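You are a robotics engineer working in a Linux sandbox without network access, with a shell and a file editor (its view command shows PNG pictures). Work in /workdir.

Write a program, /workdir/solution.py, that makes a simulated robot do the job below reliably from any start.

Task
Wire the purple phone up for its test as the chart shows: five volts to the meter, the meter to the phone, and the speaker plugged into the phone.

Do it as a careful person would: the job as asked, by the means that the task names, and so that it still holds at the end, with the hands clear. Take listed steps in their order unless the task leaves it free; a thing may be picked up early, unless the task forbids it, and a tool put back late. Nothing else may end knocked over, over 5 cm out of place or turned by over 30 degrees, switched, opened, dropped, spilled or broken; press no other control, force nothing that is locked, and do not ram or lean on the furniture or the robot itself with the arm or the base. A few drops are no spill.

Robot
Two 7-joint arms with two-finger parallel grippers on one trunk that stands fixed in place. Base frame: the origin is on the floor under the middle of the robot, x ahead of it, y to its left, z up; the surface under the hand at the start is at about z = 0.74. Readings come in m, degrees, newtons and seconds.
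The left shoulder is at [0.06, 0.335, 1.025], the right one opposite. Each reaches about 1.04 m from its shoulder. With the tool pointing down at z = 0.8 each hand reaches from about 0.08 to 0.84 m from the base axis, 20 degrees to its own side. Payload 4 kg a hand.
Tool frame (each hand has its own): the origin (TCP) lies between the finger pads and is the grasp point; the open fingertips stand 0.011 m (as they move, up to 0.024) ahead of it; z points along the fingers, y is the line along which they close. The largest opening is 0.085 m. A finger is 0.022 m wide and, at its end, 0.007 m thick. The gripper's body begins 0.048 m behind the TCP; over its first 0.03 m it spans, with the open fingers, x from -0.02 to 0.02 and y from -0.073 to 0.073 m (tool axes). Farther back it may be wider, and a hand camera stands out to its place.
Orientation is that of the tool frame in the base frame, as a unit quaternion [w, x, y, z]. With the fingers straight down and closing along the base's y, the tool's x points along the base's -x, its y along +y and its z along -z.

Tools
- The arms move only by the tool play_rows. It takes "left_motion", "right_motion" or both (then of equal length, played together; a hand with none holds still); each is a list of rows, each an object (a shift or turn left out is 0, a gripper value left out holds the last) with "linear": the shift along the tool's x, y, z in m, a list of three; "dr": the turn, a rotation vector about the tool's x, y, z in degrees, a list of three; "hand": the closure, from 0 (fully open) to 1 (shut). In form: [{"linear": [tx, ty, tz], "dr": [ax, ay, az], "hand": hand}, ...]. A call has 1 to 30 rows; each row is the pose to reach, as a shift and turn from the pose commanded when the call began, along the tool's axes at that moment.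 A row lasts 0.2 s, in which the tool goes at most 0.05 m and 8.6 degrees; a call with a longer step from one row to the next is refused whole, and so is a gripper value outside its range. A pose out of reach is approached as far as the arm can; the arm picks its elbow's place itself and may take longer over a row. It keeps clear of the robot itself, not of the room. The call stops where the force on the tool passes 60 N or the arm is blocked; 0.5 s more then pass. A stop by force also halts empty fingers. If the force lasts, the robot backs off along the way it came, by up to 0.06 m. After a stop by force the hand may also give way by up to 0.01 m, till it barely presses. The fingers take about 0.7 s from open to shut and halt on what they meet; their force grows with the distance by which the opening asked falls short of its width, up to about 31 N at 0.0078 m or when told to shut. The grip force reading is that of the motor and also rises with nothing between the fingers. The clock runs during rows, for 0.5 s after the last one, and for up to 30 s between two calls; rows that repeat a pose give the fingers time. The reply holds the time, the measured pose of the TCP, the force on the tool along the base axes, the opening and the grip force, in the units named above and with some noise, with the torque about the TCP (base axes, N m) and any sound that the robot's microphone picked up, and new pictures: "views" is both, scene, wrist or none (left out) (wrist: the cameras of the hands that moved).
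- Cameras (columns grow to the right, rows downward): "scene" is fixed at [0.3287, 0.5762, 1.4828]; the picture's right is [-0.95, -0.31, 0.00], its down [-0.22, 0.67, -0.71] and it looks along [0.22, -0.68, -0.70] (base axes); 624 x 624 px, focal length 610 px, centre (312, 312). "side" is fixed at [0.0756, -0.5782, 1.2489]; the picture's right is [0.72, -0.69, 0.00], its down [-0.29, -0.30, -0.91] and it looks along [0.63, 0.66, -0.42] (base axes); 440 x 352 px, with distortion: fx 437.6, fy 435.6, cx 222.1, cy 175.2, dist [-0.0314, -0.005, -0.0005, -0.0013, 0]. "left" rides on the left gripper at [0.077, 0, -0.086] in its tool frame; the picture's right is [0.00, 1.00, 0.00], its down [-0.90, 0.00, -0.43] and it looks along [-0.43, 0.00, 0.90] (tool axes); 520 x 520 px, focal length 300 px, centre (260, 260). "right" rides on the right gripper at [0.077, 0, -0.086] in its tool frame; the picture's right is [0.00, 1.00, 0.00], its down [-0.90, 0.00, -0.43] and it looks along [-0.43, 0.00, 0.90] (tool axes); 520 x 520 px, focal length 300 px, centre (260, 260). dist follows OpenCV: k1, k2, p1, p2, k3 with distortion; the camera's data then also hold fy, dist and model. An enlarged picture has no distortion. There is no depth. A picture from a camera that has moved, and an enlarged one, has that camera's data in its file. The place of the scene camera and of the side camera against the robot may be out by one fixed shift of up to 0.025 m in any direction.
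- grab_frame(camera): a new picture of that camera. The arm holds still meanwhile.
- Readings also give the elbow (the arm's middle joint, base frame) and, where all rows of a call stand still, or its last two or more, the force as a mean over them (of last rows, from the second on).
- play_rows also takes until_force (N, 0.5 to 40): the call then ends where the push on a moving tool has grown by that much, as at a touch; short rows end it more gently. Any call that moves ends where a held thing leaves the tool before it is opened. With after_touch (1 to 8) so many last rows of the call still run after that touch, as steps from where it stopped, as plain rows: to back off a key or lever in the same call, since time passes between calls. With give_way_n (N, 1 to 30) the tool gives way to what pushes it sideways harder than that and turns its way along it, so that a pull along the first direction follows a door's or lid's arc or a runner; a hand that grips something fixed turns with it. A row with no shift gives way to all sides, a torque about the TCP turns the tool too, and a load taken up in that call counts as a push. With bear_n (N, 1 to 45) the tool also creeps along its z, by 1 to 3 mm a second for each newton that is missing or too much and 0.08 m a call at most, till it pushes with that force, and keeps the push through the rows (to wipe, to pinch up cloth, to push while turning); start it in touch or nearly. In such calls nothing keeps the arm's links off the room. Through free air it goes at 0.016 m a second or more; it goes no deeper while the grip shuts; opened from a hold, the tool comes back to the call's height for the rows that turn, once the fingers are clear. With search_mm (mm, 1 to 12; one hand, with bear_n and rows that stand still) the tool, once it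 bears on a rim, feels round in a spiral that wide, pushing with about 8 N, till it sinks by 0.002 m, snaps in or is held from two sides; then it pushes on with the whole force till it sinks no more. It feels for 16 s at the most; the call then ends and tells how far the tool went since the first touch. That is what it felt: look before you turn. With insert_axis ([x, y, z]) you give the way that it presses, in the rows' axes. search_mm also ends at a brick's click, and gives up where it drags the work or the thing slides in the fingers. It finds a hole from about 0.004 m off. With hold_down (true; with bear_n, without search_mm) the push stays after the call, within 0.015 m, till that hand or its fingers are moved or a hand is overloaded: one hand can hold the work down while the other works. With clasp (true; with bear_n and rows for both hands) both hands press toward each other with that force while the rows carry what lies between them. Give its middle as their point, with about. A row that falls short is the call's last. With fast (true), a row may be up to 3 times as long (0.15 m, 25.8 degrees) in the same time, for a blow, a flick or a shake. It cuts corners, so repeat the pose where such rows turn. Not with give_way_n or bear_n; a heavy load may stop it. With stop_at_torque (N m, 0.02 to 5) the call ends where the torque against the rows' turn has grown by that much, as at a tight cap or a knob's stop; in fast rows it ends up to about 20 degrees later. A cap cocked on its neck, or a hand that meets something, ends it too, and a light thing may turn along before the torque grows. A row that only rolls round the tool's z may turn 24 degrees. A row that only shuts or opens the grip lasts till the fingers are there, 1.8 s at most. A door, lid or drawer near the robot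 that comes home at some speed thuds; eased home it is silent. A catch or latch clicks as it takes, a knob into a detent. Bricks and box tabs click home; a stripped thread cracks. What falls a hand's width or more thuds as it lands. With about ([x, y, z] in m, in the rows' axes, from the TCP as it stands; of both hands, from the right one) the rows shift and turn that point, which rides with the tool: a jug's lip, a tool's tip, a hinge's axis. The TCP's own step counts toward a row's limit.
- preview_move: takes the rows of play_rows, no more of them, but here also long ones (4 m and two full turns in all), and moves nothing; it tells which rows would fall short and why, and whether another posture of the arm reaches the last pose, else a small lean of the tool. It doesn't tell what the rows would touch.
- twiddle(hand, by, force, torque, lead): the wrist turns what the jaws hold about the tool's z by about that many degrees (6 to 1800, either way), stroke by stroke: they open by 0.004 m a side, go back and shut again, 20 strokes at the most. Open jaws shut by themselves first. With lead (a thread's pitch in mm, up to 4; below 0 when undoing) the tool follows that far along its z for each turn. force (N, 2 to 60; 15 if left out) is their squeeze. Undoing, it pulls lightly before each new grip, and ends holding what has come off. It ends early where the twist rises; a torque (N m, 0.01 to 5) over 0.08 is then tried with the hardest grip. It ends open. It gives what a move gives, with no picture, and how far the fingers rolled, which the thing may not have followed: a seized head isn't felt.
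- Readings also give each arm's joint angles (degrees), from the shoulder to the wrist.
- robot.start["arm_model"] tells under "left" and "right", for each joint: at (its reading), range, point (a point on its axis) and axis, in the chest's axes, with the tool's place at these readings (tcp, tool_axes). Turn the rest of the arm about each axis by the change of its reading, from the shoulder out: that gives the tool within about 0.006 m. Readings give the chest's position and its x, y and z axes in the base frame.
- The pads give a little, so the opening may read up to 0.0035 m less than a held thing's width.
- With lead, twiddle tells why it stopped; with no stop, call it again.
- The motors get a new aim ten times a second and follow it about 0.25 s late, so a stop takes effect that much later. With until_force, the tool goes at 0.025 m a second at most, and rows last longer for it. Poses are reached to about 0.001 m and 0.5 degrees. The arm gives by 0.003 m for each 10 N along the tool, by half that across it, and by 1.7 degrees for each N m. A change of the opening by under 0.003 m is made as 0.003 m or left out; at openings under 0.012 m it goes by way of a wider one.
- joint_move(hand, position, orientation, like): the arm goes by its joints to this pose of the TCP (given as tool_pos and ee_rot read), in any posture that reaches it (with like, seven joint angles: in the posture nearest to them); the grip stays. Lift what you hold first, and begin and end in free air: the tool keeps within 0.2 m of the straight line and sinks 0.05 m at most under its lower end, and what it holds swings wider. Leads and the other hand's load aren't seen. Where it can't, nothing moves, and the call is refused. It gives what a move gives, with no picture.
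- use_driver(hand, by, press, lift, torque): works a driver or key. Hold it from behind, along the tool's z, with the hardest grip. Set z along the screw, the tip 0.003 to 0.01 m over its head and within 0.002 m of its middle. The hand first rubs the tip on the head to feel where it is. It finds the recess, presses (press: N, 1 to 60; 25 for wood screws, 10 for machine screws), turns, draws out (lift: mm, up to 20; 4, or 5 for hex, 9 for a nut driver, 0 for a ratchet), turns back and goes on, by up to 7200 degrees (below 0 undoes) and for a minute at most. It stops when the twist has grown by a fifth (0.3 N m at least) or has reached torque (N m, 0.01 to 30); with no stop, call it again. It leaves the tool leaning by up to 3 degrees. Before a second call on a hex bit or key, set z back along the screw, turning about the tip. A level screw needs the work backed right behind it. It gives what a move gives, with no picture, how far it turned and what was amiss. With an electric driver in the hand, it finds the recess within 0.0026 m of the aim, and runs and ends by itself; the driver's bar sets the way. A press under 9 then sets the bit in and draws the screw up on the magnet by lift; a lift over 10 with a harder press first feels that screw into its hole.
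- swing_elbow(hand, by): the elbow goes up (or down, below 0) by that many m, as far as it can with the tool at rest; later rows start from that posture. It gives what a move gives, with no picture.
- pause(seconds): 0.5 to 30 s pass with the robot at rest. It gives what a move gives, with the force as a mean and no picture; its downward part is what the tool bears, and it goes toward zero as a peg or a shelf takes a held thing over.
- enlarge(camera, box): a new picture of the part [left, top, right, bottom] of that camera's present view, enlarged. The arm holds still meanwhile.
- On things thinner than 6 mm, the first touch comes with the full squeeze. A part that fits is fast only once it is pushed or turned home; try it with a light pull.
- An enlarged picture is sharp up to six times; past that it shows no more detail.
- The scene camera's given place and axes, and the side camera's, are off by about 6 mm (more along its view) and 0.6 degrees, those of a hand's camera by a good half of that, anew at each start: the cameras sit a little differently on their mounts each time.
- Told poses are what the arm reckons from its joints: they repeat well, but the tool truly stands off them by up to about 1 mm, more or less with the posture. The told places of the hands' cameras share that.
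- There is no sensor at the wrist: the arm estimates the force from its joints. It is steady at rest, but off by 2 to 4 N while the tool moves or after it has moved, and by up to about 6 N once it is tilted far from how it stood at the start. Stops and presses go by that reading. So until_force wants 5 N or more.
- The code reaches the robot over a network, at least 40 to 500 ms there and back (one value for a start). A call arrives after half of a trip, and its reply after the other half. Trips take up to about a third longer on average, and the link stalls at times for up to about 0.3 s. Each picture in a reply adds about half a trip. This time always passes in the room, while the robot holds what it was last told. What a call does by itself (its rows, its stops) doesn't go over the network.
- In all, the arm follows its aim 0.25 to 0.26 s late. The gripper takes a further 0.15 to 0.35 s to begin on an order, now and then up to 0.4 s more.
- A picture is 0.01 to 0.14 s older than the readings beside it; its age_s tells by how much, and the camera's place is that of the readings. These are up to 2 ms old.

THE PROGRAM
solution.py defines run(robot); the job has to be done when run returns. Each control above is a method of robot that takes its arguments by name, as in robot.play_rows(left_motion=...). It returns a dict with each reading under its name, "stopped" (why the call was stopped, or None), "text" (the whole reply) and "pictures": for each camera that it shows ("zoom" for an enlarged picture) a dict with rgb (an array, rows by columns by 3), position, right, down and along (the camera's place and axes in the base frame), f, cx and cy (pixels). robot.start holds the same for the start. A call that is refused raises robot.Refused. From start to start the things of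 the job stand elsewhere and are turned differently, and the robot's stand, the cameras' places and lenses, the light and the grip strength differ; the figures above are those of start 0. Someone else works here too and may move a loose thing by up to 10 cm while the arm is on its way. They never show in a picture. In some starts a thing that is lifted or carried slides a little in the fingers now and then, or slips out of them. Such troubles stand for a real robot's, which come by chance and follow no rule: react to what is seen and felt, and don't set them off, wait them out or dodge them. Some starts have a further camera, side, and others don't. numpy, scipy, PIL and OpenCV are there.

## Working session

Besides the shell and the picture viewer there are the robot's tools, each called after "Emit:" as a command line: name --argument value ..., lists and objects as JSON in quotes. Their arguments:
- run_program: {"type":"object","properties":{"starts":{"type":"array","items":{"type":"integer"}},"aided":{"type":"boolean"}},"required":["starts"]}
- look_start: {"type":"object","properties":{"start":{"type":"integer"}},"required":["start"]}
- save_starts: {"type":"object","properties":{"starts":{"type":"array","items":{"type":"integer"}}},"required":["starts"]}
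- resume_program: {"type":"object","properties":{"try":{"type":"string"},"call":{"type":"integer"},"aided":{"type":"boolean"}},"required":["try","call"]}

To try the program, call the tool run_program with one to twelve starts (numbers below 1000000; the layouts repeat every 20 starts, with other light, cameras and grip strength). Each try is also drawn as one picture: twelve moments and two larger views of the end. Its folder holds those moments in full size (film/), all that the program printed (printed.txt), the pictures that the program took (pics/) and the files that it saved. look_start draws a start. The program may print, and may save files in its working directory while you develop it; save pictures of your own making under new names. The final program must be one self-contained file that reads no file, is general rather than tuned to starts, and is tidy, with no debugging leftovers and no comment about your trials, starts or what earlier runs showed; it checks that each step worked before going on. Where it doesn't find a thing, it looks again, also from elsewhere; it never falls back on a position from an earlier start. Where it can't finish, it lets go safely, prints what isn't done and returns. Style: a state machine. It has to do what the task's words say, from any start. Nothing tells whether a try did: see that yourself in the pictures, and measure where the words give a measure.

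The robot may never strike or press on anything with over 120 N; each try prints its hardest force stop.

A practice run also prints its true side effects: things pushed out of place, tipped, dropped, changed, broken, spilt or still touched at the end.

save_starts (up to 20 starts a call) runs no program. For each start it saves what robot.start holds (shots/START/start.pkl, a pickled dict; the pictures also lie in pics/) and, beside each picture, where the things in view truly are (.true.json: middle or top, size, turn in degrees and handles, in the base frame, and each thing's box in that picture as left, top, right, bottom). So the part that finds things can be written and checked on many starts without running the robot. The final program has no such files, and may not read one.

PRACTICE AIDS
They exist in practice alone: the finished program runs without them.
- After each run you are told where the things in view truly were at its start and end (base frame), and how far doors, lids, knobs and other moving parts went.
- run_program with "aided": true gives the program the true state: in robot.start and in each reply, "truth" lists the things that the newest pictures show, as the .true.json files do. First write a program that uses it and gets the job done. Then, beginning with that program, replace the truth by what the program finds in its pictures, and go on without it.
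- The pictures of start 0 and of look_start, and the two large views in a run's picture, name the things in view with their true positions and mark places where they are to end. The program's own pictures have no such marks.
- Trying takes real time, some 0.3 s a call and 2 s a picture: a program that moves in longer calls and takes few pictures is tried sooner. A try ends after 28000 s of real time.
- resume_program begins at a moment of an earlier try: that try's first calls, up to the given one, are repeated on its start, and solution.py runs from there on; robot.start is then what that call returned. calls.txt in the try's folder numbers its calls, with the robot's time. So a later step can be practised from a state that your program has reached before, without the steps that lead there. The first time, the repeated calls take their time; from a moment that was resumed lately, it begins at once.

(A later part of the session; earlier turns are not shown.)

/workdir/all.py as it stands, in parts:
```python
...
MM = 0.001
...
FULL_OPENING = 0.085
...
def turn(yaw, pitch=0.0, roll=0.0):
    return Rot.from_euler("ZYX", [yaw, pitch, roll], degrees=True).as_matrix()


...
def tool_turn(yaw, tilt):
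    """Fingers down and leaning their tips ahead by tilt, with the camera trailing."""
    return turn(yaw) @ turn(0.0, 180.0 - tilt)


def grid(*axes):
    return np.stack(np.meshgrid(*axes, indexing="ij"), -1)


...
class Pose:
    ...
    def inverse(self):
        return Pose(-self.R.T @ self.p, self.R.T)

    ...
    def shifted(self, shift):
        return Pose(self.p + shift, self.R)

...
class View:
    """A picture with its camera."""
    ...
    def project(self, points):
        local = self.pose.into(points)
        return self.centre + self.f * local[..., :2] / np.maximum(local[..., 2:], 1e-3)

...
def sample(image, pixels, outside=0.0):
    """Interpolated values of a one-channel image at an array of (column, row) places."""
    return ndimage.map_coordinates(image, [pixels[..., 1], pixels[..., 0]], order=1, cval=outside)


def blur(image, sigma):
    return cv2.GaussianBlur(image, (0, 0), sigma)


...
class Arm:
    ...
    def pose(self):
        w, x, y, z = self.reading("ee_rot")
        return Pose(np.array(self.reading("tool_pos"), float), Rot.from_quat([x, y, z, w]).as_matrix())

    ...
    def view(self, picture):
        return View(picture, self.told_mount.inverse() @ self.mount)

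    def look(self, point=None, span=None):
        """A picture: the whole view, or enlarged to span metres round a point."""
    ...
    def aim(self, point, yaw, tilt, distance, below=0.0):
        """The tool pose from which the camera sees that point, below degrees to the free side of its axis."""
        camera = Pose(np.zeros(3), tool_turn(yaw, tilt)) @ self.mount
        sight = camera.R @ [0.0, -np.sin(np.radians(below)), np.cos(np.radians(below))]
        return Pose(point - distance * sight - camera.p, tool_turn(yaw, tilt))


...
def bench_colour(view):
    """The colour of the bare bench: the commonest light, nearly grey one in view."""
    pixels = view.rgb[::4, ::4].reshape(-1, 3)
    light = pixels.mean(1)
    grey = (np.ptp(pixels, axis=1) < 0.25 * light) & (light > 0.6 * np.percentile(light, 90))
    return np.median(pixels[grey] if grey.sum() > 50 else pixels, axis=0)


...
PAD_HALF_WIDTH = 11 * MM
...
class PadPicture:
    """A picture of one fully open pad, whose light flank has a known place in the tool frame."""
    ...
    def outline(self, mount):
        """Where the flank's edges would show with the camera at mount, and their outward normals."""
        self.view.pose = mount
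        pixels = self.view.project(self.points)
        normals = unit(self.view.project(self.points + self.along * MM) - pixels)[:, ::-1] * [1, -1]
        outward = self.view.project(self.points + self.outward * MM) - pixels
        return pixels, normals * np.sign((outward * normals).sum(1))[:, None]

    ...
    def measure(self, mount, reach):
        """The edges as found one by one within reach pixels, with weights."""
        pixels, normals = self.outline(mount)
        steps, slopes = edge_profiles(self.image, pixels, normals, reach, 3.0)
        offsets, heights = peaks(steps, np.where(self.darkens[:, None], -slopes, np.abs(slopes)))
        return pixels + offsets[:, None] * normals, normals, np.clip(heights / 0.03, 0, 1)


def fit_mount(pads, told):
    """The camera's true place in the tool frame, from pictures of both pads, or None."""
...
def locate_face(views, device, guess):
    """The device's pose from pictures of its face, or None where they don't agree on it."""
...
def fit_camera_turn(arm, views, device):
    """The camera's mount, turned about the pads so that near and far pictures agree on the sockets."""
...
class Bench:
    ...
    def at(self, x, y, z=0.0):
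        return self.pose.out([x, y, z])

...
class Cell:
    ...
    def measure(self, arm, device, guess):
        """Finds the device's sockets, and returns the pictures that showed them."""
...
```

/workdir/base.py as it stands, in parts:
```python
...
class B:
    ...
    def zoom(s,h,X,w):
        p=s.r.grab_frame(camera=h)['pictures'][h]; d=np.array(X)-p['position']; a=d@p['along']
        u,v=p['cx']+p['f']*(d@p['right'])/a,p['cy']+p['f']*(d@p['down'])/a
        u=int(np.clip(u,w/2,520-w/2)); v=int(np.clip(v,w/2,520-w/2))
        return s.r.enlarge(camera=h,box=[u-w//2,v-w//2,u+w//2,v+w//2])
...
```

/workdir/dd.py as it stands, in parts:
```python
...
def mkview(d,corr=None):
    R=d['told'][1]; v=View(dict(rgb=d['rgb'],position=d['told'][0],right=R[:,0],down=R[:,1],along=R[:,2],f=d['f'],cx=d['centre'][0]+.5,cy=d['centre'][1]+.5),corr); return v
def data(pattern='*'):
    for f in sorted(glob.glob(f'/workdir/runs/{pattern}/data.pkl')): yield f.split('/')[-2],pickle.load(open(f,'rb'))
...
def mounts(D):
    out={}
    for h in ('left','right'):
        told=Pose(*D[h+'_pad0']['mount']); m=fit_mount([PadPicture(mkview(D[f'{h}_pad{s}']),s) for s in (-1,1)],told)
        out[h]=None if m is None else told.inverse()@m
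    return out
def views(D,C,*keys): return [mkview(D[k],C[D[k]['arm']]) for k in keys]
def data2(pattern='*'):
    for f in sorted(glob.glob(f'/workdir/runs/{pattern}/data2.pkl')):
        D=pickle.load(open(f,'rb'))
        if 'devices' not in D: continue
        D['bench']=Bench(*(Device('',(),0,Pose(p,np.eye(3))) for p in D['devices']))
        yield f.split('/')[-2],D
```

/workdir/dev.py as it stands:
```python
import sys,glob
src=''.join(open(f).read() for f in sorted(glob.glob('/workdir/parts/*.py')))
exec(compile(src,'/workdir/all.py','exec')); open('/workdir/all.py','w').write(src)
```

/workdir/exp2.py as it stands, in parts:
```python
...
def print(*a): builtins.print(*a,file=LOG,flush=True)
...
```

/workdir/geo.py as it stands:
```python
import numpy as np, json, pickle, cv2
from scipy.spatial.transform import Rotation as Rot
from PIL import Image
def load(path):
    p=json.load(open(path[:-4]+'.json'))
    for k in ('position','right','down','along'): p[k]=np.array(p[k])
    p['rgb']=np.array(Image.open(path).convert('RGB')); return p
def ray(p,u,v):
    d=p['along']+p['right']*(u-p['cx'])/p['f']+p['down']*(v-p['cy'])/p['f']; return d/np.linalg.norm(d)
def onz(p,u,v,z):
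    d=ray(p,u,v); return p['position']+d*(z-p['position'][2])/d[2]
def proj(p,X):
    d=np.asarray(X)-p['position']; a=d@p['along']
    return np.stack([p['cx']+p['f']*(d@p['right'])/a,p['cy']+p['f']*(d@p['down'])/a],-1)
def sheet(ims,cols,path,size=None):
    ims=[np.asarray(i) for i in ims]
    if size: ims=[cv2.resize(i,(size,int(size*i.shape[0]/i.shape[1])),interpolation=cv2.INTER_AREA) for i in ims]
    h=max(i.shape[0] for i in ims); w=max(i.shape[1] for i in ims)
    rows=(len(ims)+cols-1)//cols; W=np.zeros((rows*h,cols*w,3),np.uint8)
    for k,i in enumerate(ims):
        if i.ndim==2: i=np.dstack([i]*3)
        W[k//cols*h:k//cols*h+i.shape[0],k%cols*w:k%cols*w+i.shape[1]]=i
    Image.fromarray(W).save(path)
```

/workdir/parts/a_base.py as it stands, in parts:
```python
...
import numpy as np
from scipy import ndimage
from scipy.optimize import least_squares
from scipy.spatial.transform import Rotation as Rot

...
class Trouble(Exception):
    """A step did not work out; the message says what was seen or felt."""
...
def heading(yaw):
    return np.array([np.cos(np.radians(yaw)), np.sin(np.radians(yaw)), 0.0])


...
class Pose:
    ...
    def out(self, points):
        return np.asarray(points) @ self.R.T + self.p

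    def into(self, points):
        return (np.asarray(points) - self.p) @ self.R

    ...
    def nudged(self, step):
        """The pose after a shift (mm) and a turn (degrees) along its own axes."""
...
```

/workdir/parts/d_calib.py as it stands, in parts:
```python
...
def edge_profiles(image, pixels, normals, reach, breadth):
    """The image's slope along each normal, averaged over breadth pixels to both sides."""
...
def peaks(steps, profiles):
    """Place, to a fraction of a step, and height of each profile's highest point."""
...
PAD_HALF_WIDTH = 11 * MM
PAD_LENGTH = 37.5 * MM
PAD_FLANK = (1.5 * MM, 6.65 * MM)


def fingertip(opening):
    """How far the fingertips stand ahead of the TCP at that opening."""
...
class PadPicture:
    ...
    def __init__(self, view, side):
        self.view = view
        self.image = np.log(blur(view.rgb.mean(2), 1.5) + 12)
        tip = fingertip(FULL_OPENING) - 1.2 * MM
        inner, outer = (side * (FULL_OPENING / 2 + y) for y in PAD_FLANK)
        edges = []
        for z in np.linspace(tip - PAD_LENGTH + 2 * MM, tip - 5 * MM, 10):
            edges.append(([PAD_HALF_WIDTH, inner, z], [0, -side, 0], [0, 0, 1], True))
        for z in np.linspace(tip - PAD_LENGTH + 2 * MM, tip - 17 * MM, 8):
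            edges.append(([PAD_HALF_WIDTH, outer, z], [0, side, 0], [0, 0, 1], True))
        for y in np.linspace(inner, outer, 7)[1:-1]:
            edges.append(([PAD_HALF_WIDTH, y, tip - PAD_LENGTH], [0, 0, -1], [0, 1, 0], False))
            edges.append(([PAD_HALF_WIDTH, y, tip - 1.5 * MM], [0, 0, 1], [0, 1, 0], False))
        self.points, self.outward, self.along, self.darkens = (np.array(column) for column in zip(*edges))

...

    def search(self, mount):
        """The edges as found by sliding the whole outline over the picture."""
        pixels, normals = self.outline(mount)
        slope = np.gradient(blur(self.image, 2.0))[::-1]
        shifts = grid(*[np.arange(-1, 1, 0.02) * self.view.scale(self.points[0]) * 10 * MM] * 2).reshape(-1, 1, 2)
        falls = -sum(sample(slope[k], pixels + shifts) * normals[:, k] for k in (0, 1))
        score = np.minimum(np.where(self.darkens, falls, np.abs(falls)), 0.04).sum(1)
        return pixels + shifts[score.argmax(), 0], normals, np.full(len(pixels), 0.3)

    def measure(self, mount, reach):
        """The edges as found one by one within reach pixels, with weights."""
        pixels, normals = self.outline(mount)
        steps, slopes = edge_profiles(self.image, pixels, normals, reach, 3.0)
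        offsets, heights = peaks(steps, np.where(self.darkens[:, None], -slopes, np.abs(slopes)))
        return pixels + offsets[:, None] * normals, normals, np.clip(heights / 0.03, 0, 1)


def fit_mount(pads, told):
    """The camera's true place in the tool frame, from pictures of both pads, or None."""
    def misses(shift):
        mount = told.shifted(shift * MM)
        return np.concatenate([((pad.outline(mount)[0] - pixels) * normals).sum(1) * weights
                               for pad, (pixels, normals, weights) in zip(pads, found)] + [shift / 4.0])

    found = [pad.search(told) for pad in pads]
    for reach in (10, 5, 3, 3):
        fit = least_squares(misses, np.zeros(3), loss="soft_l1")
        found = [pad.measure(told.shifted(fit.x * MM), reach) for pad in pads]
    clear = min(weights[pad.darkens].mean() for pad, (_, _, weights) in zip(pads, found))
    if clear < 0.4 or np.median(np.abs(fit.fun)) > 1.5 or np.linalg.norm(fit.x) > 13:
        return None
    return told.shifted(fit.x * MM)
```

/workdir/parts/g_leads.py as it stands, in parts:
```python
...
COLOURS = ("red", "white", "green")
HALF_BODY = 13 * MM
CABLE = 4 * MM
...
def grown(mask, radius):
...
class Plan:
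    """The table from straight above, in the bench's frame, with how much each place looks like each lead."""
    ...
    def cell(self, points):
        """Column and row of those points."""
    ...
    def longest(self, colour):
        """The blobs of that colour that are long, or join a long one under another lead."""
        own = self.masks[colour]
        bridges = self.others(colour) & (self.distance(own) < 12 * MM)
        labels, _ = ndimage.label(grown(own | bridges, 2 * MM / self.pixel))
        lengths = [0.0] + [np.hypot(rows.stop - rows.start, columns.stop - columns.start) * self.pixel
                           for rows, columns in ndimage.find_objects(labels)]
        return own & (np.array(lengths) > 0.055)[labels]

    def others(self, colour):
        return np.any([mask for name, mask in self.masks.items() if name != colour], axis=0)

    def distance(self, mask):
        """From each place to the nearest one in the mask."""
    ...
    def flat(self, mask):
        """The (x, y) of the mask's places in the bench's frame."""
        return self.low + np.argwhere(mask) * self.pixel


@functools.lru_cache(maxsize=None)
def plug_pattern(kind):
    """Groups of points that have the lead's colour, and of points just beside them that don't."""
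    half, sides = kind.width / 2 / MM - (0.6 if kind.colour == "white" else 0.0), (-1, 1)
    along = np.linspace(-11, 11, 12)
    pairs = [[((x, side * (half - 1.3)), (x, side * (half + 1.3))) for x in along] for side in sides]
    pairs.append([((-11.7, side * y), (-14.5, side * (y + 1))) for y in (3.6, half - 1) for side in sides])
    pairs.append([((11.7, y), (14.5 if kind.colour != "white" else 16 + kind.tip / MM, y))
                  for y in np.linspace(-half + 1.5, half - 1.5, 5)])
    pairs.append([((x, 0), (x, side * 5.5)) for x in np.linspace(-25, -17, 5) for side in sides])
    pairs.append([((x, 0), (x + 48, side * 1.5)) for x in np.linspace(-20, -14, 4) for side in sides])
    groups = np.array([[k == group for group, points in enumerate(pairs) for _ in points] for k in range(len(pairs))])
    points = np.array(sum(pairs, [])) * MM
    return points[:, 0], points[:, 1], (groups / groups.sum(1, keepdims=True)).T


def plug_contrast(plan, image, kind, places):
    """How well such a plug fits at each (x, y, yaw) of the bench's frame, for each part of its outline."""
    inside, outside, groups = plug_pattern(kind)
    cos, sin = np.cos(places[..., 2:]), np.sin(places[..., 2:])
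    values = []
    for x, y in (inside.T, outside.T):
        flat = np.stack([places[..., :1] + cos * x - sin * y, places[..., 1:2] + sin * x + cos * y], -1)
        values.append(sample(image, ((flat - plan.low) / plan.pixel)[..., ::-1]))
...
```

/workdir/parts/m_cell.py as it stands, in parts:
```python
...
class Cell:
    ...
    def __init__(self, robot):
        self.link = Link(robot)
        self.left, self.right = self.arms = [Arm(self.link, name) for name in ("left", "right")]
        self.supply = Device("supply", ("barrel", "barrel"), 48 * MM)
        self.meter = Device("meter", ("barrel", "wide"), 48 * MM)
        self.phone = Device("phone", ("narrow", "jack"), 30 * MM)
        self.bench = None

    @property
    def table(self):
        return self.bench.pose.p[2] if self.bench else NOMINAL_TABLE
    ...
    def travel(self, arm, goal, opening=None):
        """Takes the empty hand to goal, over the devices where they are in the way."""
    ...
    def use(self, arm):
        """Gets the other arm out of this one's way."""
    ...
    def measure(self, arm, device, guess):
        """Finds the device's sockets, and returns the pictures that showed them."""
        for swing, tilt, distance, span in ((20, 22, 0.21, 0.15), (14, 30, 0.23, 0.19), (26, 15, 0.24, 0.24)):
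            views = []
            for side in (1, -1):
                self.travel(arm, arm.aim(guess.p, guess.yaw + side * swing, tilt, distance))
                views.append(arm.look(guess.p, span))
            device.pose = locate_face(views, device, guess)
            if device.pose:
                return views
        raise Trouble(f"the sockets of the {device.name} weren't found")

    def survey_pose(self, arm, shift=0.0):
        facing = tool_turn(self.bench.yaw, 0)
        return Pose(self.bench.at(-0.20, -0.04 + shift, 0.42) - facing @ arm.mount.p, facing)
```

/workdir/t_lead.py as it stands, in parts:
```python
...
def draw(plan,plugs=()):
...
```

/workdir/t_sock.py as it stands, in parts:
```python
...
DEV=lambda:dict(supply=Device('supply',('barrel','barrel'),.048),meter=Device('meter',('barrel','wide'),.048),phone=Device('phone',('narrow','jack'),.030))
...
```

View /workdir/v/a.png

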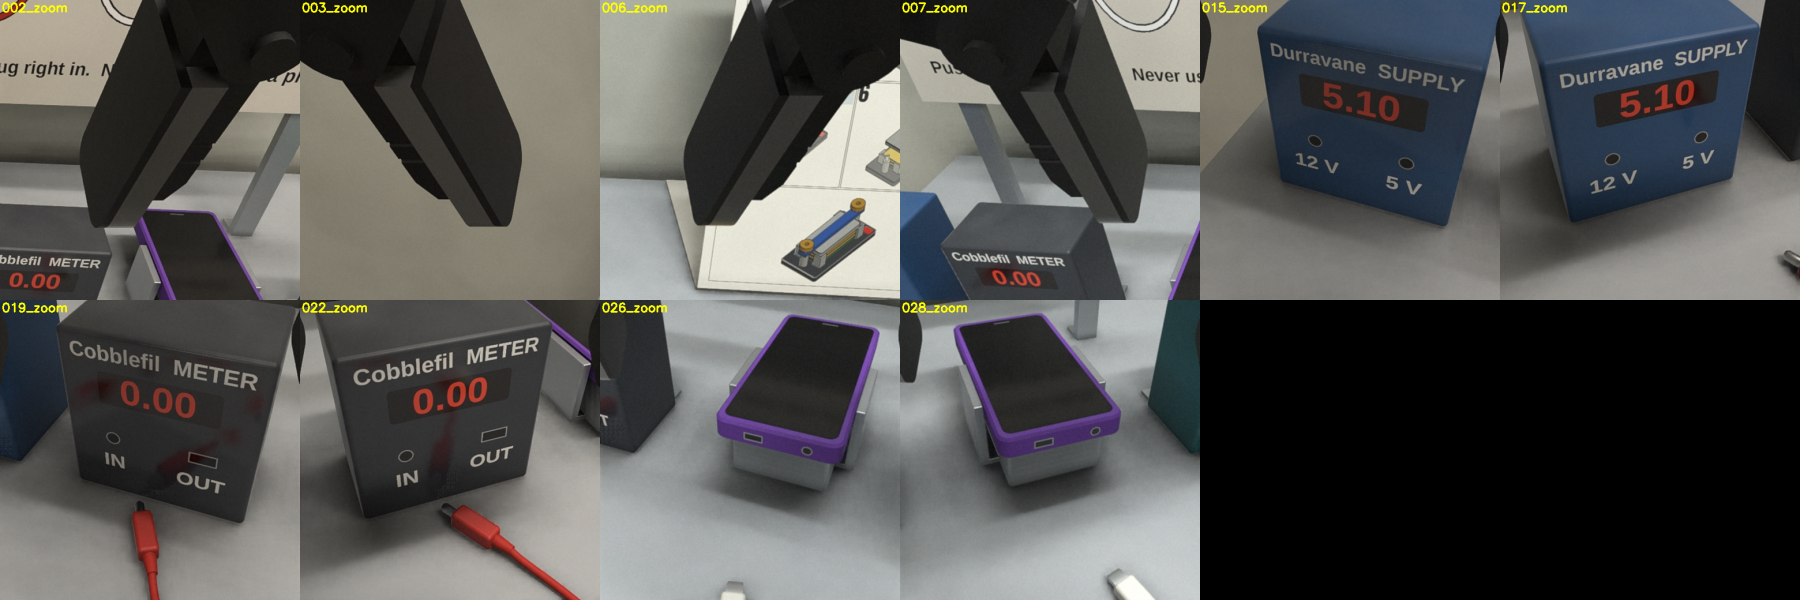

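```bash
cd /workdir && cat > t_pad.py <<'E'
from dd import *
from geo import load
import sys,os
def padsets():
    for r in sorted(glob.glob('runs/0[01][19]*')+glob.glob('runs/0[1-9][2-9]*')+glob.glob('runs/0[2-9][01]*')):
        if not os.path.exists(r+'/pics/007_zoom.png') or r[5:8]=='010': continue
        for h,ks,y in (('left',(2,3),.18),('right',(6,7),-.18)):
            T=Pose(np.array([.4,y,1.05]),tool_turn(0,20)); V=[View(load(f'{r}/pics/00{k}_zoom.png')) for k in ks]
            S=pickle.load(open('shots/0/start.pkl','rb')); w,x,yy,z=S[h+'_ee_rot']; told=Pose(np.array(S[h+'_tool_pos']),Rot.from_quat([x,yy,z,w]).as_matrix()).inverse()@View(S['pictures'][h]).told
            yield r[5:],h,[PadPicture(v,s) for v,s in zip(V,(-1,1))],told
if __name__=='__main__':
  ims=[]
  for n,h,pads,told in padsets():
    m=fit_mount(pads,told); F=[p.measure(m,3) for p in pads]
    res=np.concatenate([((p.outline(m)[0]-f[0])*f[1]).sum(1) for p,f in zip(pads,F)])
    print(n[9:],h[0],((m.p-told.p)*1000).round(1),[f[2][p.darkens].mean().round(2).item() for p,f in zip(pads,F)],np.median(abs(res)).round(2),end=' || ')
    if n[9:] in sys.argv[1:]:
        for p in pads:
            im=(255*(p.view.rgb/255)**.5).astype('uint8')
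            for u in p.outline(m)[0]: cv2.circle(im,tuple(u.round().astype(int)),2,(255,0,0),-1)
            ims.append(im[::-1,::-1])
  if ims: sheet(ims,4,'v/a.png',440)
E
python t_pad.py 55 50
```

```text
41 l [ 4.1  0.8 -4.4] [0.9599999785423279, 1.0] 0.25 || 41 r [-0.4  2.1 -0.6] [1.0, 1.0] 0.56 || 44 l [-1.1  1.8 -2.6] [0.9599999785423279, 1.0] 0.36 || 44 r [-1.9  0.5  4.1] [1.0, 1.0] 0.5 || 42 l [-5.3  0.9  5.4] [1.0, 1.0] 0.75 || 42 r [ 2.  -2.  -3.2] [1.0, 1.0] 0.34 || 43 l [ 0.1 -0.6  2.3] [1.0, 1.0] 0.36 || 43 r [ 0.1 -1.3 -5.5] [0.8500000238418579, 0.8700000047683716] 0.33 || Traceback (most recent call last):
  File "/workdir/t_pad.py", line 13, in <module>
    for n,h,pads,told in padsets():
                         ~~~~~~~^^
  File "/workdir/t_pad.py", line 8, in padsets
    T=Pose(np.array([.4,y,1.05]),tool_turn(0,20)); V=[View(load(f'{r}/pics/00{k}_zoom.png')) for k in ks]
                                                           ~~~~^^^^^^^^^^^^^^^^^^^^^^^^^^^^
  File "/workdir/geo.py", line 5, in load
    p=json.load(open(path[:-4]+'.json'))
                ~~~~^^^^^^^^^^^^^^^^^^^
FileNotFoundError: [Errno 2] No such file or directory: 'runs/011_start46/pics/002_zoom.json'
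```

View /workdir/v/a.png

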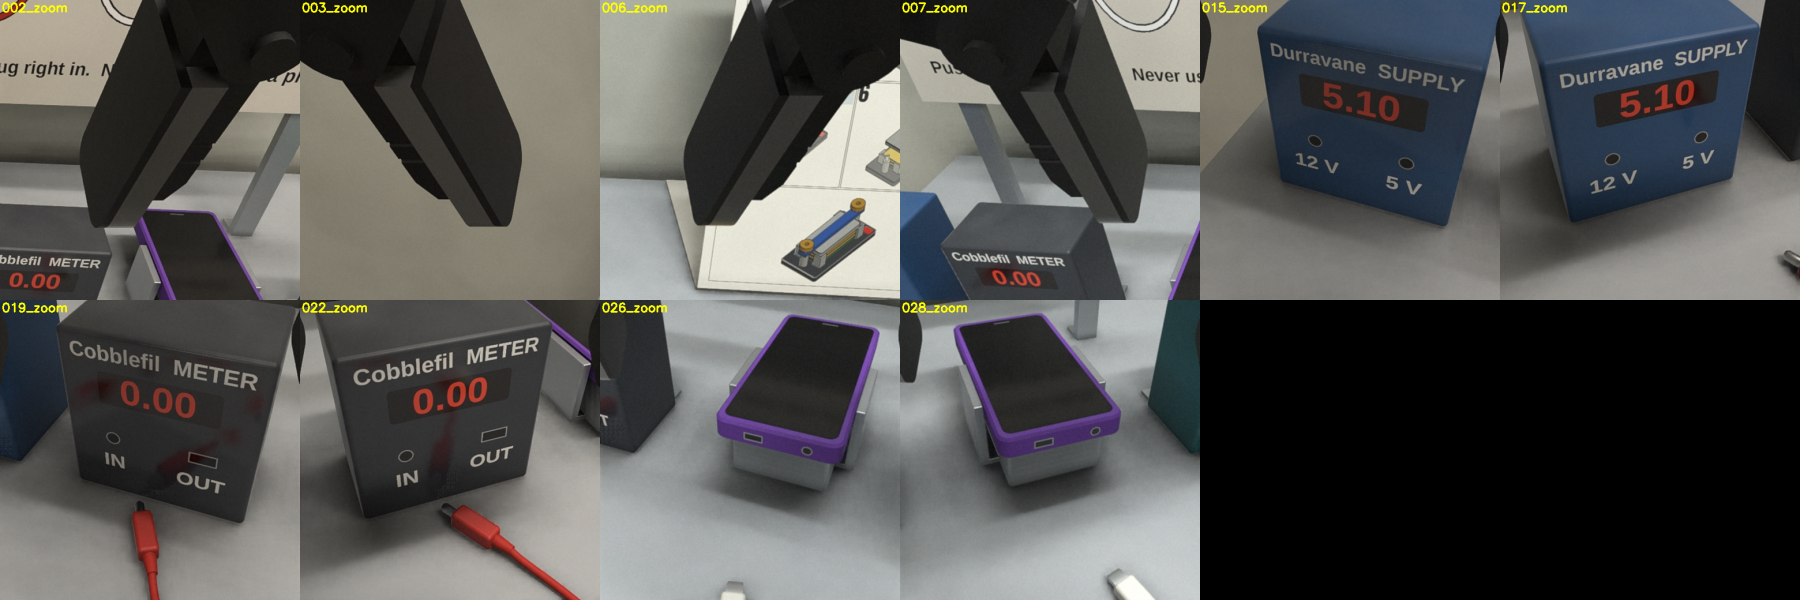

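```bash
cd /workdir && python - <<'E'
s=open('t_pad.py').read()
s=s.replace("""        if not os.path.exists(r+'/pics/007_zoom.png') or r[5:8]=='010': continue
        for h,ks,y in (('left',(2,3),.18),('right',(6,7),-.18)):""","""        Z=sorted(glob.glob(r+'/pics/*zoom.png'))
        if len(Z)<10 or r[5:8]=='010' or r[5:8]<'009': continue
        for h,ks,y in (('left',(0,1),.18),('right',(2,3),-.18)):""").replace("load(f'{r}/pics/00{k}_zoom.png')","load(Z[k])").replace(".round(2).item()",".item().__round__(2)")
open('t_pad.py','w').write(s)
E
python t_pad.py 55 50 | tr '|' '\n' | grep -E " ?(55|50|56|57) "
```

```text
 41 r [-0.4  2.1 -0.6] [1.0, 1.0] 0.56 
 50 l [ 2.4  4.9 -1.7] [1.0, 1.0] 0.43 
 50 r [ 1.3 -2.6 -5.9] [0.9, 0.9] 0.37 
 55 l [-1.3  1.  -1.2] [1.0, 1.0] 0.41 
 55 r [-2.6 -0.4  2.1] [0.86, 0.49] 1.17 
 56 l [-5.6  1.5  3.2] [0.94, 0.94] 0.69 
 56 r [-2.   3.   3.8] [1.0, 1.0] 0.48 
 57 l [-0.8  0.6  2.4] [1.0, 1.0] 0.46 
 57 r [-0.5  1.5 -4.4] [0.84, 0.85] 0.7 
 58 r [ 3.1  0.1 -5.2] [0.96, 1.0] 0.57 
```

View /workdir/v/a.png

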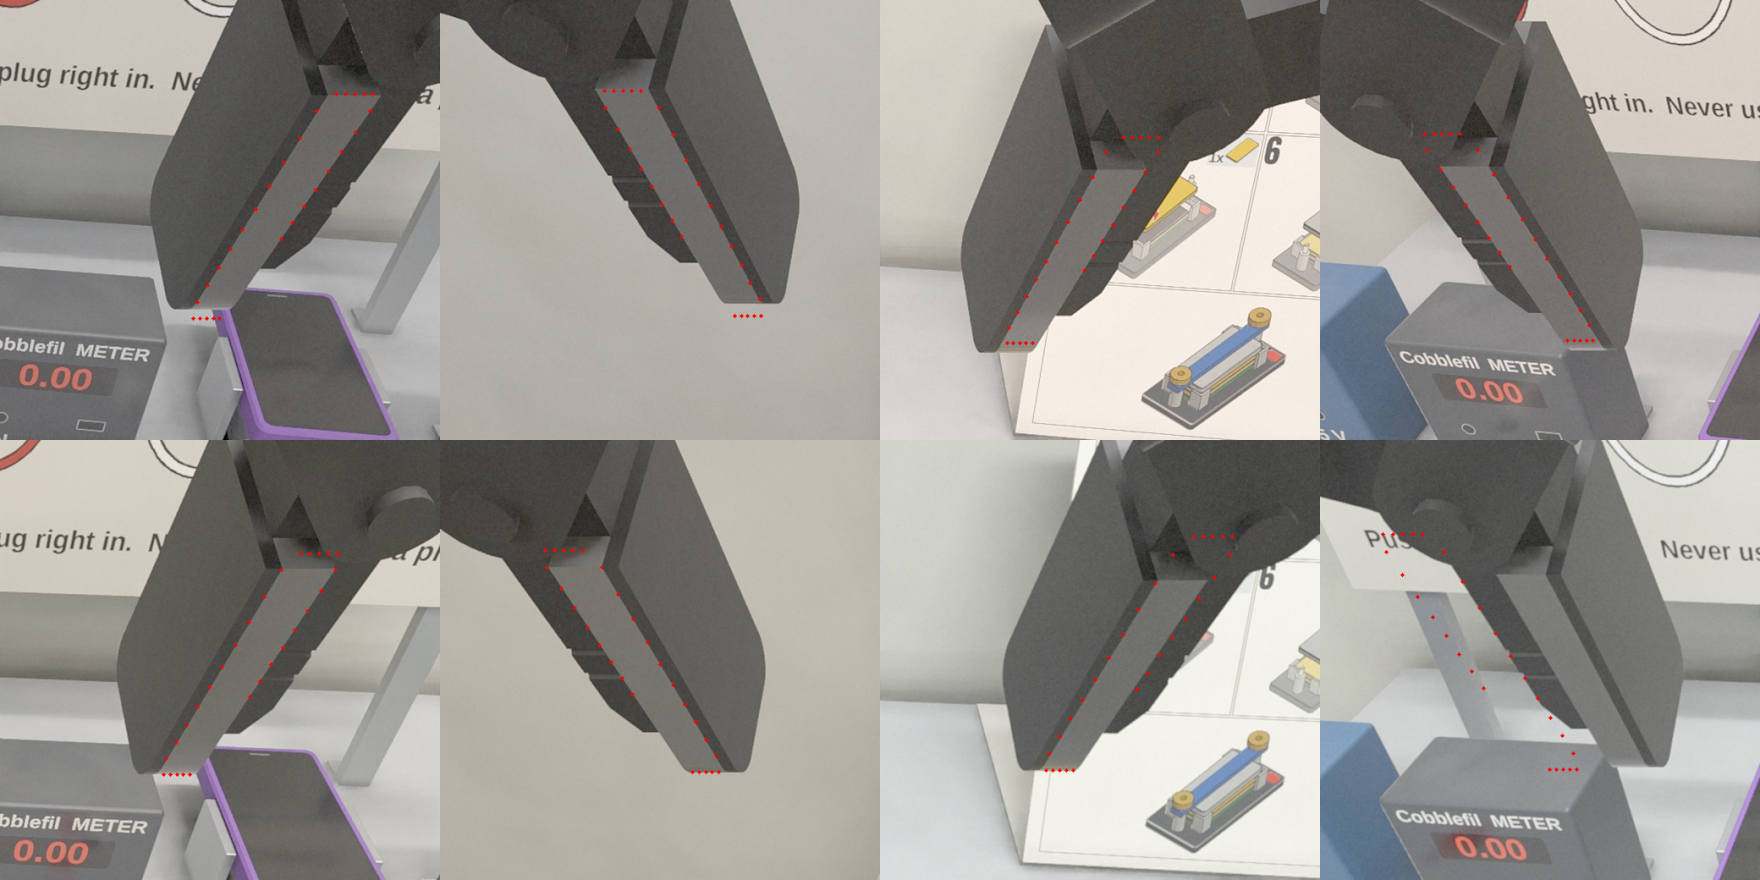

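```bash
cd /workdir && python - <<'E'
s=open('parts/d_calib.py').read()
s=s.replace("PAD_LENGTH = 37.5 * MM\nPAD_FLANK = (1.5 * MM, 6.65 * MM)","PAD_FLANK = (1.5 * MM, 6.65 * MM)\nPAD_ENDS = (-26.5 * MM, 7.0 * MM)")
s=s.replace("""        tip = fingertip(FULL_OPENING) - 1.2 * MM
""","""        top, end = PAD_ENDS
""").replace("np.linspace(tip - PAD_LENGTH + 2 * MM, tip - 5 * MM, 10)","np.linspace(top + 2 * MM, end - 3 * MM, 10)").replace("np.linspace(tip - PAD_LENGTH + 2 * MM, tip - 17 * MM, 8)","np.linspace(top + 2 * MM, end - 15 * MM, 8)").replace("y, tip - PAD_LENGTH]","y, top]").replace("y, tip - 1.5 * MM]","y, end]")
a=s.index('    def search('); b=s.index('    def measure(')
s=s[:a]+'''    def scores(self, mount, shifts):
        """How well the edges match for each shift of the camera."""
        normals = self.outline(mount)[1]
        pixels = self.view.project(self.points - shifts[:, None])
        slope = np.gradient(blur(self.image, 3.0))[::-1]
        falls = -sum(sample(slope[k], pixels) * normals[:, k] for k in (0, 1))
        return np.clip(np.where(self.darkens, falls, np.abs(falls)), -0.025, 0.025).sum(1)

'''+s[b:]
a=s.index('    found = [pad.search')
s=s[:a]+'''    shift = np.zeros(3)
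    for reach, step in ((10.0, 0.8), (2.0, 0.25)):
        shifts = shift + grid(*[np.arange(-reach, reach + step / 2, step)] * 3).reshape(-1, 3)
        shift = shifts[sum(pad.scores(told, shifts * MM) for pad in pads).argmax()]
    for reach in (5, 3, 3):
        found = [pad.measure(told.shifted(shift * MM), reach) for pad in pads]
        shift = least_squares(misses, shift, loss="soft_l1").x
    clear = min(weights[pad.darkens].mean() for pad, (_, _, weights) in zip(pads, found))
    return told.shifted(shift * MM) if clear > 0.7 and np.median(np.abs(misses(shift))) < 1.5 else None
'''
open('parts/d_calib.py','w').write(s)
E
python - <<'E'
from t_pad import *
import dev
S=list(padsets())
for n,D in data('00[78]*'):
    for h in ('left','right'): S.append((n[4:],h,[PadPicture(mkview(D[f'{h}_pad{s}']),s) for s in (-1,1)],Pose(*D[h+'_pad0']['mount'])))
X=[];R=[];W=[]
for n,h,pads,told in S:
    m=fit_mount(pads,told)
    if m is None: print(n,h,'none'); continue
    X.append((m.p-told.p)*1000); r=[]
    for p in pads:
        px,no=p.outline(m); st,sl=edge_profiles(p.image,px,no,14,3.); o,hh=peaks(st,np.where(p.darkens[:,None],-sl,abs(sl)))
        per=((p.view.project(p.points+p.outward*MM)-px)*no).sum(1); r.append(o/per); W.append(hh)
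    R.append(np.mean(r,0))
X=np.array(X);R=np.array(R); print(len(X),X.mean(0),X.std(0)); print(np.median(R,0).round(2)); print(np.percentile(abs(R-np.median(R,0)),90,axis=0).round(2)); print(np.percentile(W,10,axis=0).round(3))
E
```

```text
56 [ 0.1837  0.8664 -0.6525] [2.6671 2.2988 4.0348]
[-0.01 -0.01 -0.01 -0.01 -0.02 -0.01 -0.01 -0.02 -0.02 -0.02 -0.04 -0.04 -0.03 -0.03 -0.03 -0.03 -0.02 -0.02  0.15  0.31  0.55  0.31  0.48  0.32  0.14  0.35  0.1   0.32]
[0.05 0.04 0.03 0.02 0.02 0.03 0.04 0.05 0.06 0.07 0.05 0.04 0.04 0.03 0.02 0.03 0.03 0.04 0.58 0.89 0.47 0.57 0.43 0.49 0.6  0.39 0.54 0.6 ]
[0.139 0.139 0.143 0.143 0.144 0.142 0.143 0.142 0.145 0.147 0.132 0.132 0.134 0.137 0.126 0.136 0.125 0.139 0.015 0.077 0.027 0.079 0.044 0.079 0.058 0.08  0.071 0.067]
```

```bash
cd /workdir && sed -i 's/PAD_ENDS = (-26.5 \* MM, 7.0 \* MM)/PAD_ENDS = (-26.8 * MM, 7.35 * MM)/' parts/d_calib.py && python - <<'E'
from t_sock import *
Z=[]
for n,D in data('00[78]*'):
    C=mounts(D); r=[]
    for k,d in DEV().items():
        p=locate_face(views(D,C,k+'_0',k+'_1'),d,Pose(D[k+'_0']['F'],turn(D[k+'_0']['yaw']))); r.append(p.p[2]*1000-740)
    Z.append(r)
Z=np.array(Z); print(Z.T.round(1),Z.mean(0),Z.std(0))
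E
```

```text
[[40.7 43.5 43.  41.9 42.1 42.4 41.9 42.3 42.  41.  40.9 43.3 42.3 42.5]
 [40.7 43.8 43.5 41.5 42.4 41.9 41.8 41.6 41.7 41.4 40.9 42.9 42.1 42.7]
 [41.9 42.1 41.6 42.4 42.6 42.9 41.9 43.1 43.1 42.1 42.4 41.7 42.3 42. ]] [42.13   42.0596 42.3014] [0.8148 0.8839 0.4692]
```

```bash
cd /workdir && python - <<'E'
s=open('parts/a_base.py').read()
s=s.replace("from scipy import ndimage\n","from scipy import ndimage, sparse\n")
open('parts/a_base.py','w').write(s)
s=open('parts/g_leads.py').read()
s=s.replace('''        bridges = self.others(colour) & (self.distance(own) < 12 * MM)
        labels, _ = ndimage.label(grown(own | bridges, 2 * MM / self.pixel))
''','''        labels, _ = ndimage.label(self.bridged(colour))
''').replace('''    def others(self''','''    def bridged(self, colour):
        """The lead with the places where it may run on under another one."""
        own = self.masks[colour]
        return grown(own | (self.others(colour) & (self.distance(own) < 12 * MM)), 2 * MM / self.pixel)

    def others(self''')
s=s.replace('''        return self.low + np.argwhere(mask) * self.pixel
''','''        return self.low + np.argwhere(mask) * self.pixel

    def trace(self, colour):
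        """Points 2 mm apart along the lead from end to end, or none."""
        labels, count = ndimage.label(self.bridged(colour))
        if not count:
            return np.zeros((0, 3))
        cells = np.argwhere(labels[::2, ::2] == 1 + np.bincount(labels.ravel())[1:].argmax()) * 2
        toll = 1 + 4 * np.exp(-self.distance(~self.masks[colour])[tuple(cells.T)] / MM)
        a, b = KDTree(cells).query_pairs(3, output_type="ndarray").T
        graph = sparse.csr_matrix((np.linalg.norm(cells[a] - cells[b], axis=1) * (toll[a] + toll[b]), (a, b)), (len(cells),) * 2)
        ends = [0]
        for _ in range(2):
            cost, before = sparse.csgraph.dijkstra(graph, False, ends[-1], return_predecessors=True)
            ends.append(np.where(np.isfinite(cost), cost, 0).argmax())
        path = ends[-1:]
        while before[path[-1]] >= 0:
            path.append(before[path[-1]])
        line = ndimage.gaussian_filter1d(self.points[tuple(cells[path].T)], 2.5, axis=0, mode="nearest")
        length = np.r_[0, np.linalg.norm(np.diff(line, axis=0), axis=1).cumsum()]
        return np.column_stack([np.interp(np.arange(0, length[-1], 2 * MM), length, column) for column in line.T])

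    def room(self, points, mask):
        """How far those points keep from the mask."""
        return sample(self.distance(mask), self.cell(points), 1.0).min(-1)
''')
open('parts/g_leads.py','w').write(s)
s=open('parts/a_base.py').read()
s=s.replace("from scipy.spatial.transform","from scipy.spatial import KDTree\nfrom scipy.spatial.transform")
open('parts/a_base.py','w').write(s)

s=open('parts/m_cell.py').read()
s=s.replace('''        self.bench = None

''','''        self.bench = None
        self.aimed = set()

''',1)
s=s.replace('''            if device.pose:
                return views
        raise Trouble(f"the sockets of the {device.name} weren't found")
''','''            if device.pose and arm not in self.aimed:
                self.travel(arm, arm.aim(device.pose.p, guess.yaw, 20, 0.38))
                arm.mount = fit_camera_turn(arm, views + [arm.look(device.pose.p, 0.13)], device)
                self.aimed.add(arm)
                device.pose = locate_face(views, device, device.pose)
            if device.pose:
                return views
        raise Trouble(f"the sockets of the {device.name} weren't found")
''')
a=s.index('    def survey_pose')
s=s[:a]+'''    def picture(self, arm, point, span):
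        """An enlarged picture, taken again while the bench is washed out in it."""
        views = []
        for _ in range(5):
            views.append(arm.look(point, span))
            if bench_colour(views[-1]).min() < 228:
                break
        return min(views, key=lambda view: bench_colour(view).min())

    def survey(self, arm, shift=0.0):
        """A plan of all the leads, seen from above the middle of the bench."""
        facing = tool_turn(self.bench.yaw, 0)
        poses = [Pose(self.bench.at(x, shift - 0.04, z) - facing @ arm.mount.p, facing)
                 for x, z in ((-0.20, 0.42), (-0.21, 0.39), (-0.23, 0.36))]
        self.travel(self.use(arm), next((pose for pose in poses if self.reach(arm, pose) > 5), poses[-1]), FULL_OPENING)
        return Plan(self.bench, [self.picture(arm, self.bench.at(-0.135, y), 0.38) for y in (0.085, -0.17)], 0.7 * MM)
'''
open('parts/m_cell.py','w').write(s)
E
cat > parts/k_grasp.py <<'E'


# ---------------------------------------------------------------- where to take hold

HOVER = 35 * MM


@dataclass
class Grasp:
    """A way to take a plug or a piece of cable that lies along spot's x axis."""
    arm: Arm
    colour: str
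    spot: Pose
    tilt: float
    kind: Kind = None

    @property
    def width(self):
        return self.kind.width if self.kind else CABLE

    @property
    def opening(self):
        return self.width + (11 * MM if self.kind else 12 * MM)

    def tool(self, table):
        """The tool's pose with the pads' rear corners on the table."""
        facing = tool_turn(self.spot.yaw, self.tilt)
        corner = self.spot.p - heading(self.spot.yaw) * (HALF_BODY + 0.5 * MM if self.kind else PAD_HALF_WIDTH)
        return Pose(np.r_[corner[:2], table] - facing @ [PAD_HALF_WIDTH, 0.0, fingertip(self.width)], facing)

    def room(self, plan):
        """How far the fingers keep from any lead, and the gap between them from the other leads."""
        along = np.arange(-15, 12, 2) * MM
        fingers, gap = (self.spot.out(grid(along, across, [0.0]).reshape(-1, 3)) for across in (
            np.outer((-1, 1), self.opening / 2 + np.arange(0, 13, 2) * MM).ravel(),
            np.linspace(-self.opening / 2, self.opening / 2, 11)))
        others = plan.others(self.colour)
        return min(plan.room(fingers, others | plan.masks[self.colour]), plan.room(gap, others))


def follow_cable(plan, colour, spot):
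    """The pose of the piece of cable that lies at about that spot, or None."""
    local = spot.into(plan.points[plan.masks[colour]])
    local = local[(np.abs(local[:, 0]) < 11 * MM) & (np.abs(local[:, 1]) < 9 * MM)]
    if not 40 * MM ** 2 < len(local) * plan.pixel ** 2 < 170 * MM ** 2 or np.ptp(local[:, 0]) < 18 * MM:
        return None
    slope, offset = np.polyfit(local[:, 0], local[:, 1], 1)
    return spot.nudged([0, offset / MM, 0, 0, 0, np.degrees(np.arctan(slope))])
E
python - <<'E'
from t_lead import *
ims=[]
for n,D in data2():
    plan=Plan(D['bench'],[mkview(D[f'right_survey{k}']) for k in (0,1)],.7*MM); im=np.ascontiguousarray(draw(plan)[::-1,::-1]); t=time.time(); out=[]
    for c in COLOURS:
        L=plan.trace(c); cv2.polylines(im,[plan.cell(L).round().astype('int32')],False,(0,0,255),2)
        out.append((len(L)*2,{o:int(sample(plan.masks[o]*1.,plan.cell(L)).sum()*2) for o in COLOURS if o!=c}))
    print(n[9:],out,round(time.time()-t,2)); ims.append(im[::-1,::-1])
sheet(ims[:12],4,'v/a.png',400)
E
```

```text
41 [(322, {'white': 4, 'green': 0}), (352, {'red': 14, 'green': 0}), (348, {'red': 0, 'white': 0})] 0.05
44 [(320, {'white': 0, 'green': 0}), (336, {'red': 0, 'green': 0}), (352, {'red': 0, 'white': 10})] 0.04
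42 [(298, {'white': 5, 'green': 0}), (338, {'red': 0, 'green': 0}), (350, {'red': 0, 'white': 0})] 0.03
43 [(322, {'white': 0, 'green': 0}), (334, {'red': 0, 'green': 0}), (344, {'red': 0, 'white': 0})] 0.03
46 [(340, {'white': 1, 'green': 0}), (348, {'red': 8, 'green': 0}), (352, {'red': 0, 'white': 0})] 0.03
47 [(324, {'white': 0, 'green': 0}), (326, {'red': 0, 'green': 4}), (346, {'red': 0, 'white': 0})] 0.03
48 [(326, {'white': 0, 'green': 0}), (340, {'red': 0, 'green': 0}), (348, {'red': 0, 'white': 0})] 0.03
49 [(324, {'white': 4, 'green': 0}), (300, {'red': 15, 'green': 0}), (350, {'red': 0, 'white': 0})] 0.03
50 [(324, {'white': 11, 'green': 0}), (248, {'red': 11, 'green': 0}), (348, {'red': 0, 'white': 0})] 0.03
53 [(322, {'white': 0, 'green': 0}), (336, {'red': 0, 'green': 0}), (348, {'red': 0, 'white': 9})] 0.03
55 [(318, {'white': 0, 'green': 0}), (340, {'red': 6, 'green': 0}), (338, {'red': 0, 'white': 0})] 0.03
56 [(320, {'white': 0, 'green': 0}), (338, {'red': 4, 'green': 0}), (348, {'red': 0, 'white': 0})] 0.03
57 [(332, {'white': 5, 'green': 0}), (336, {'red': 0, 'green': 0}), (350, {'red': 0, 'white': 0})] 0.03
58 [(320, {'white': 0, 'green': 0}), (338, {'red': 0, 'green': 0}), (344, {'red': 0, 'white': 0})] 0.03
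```

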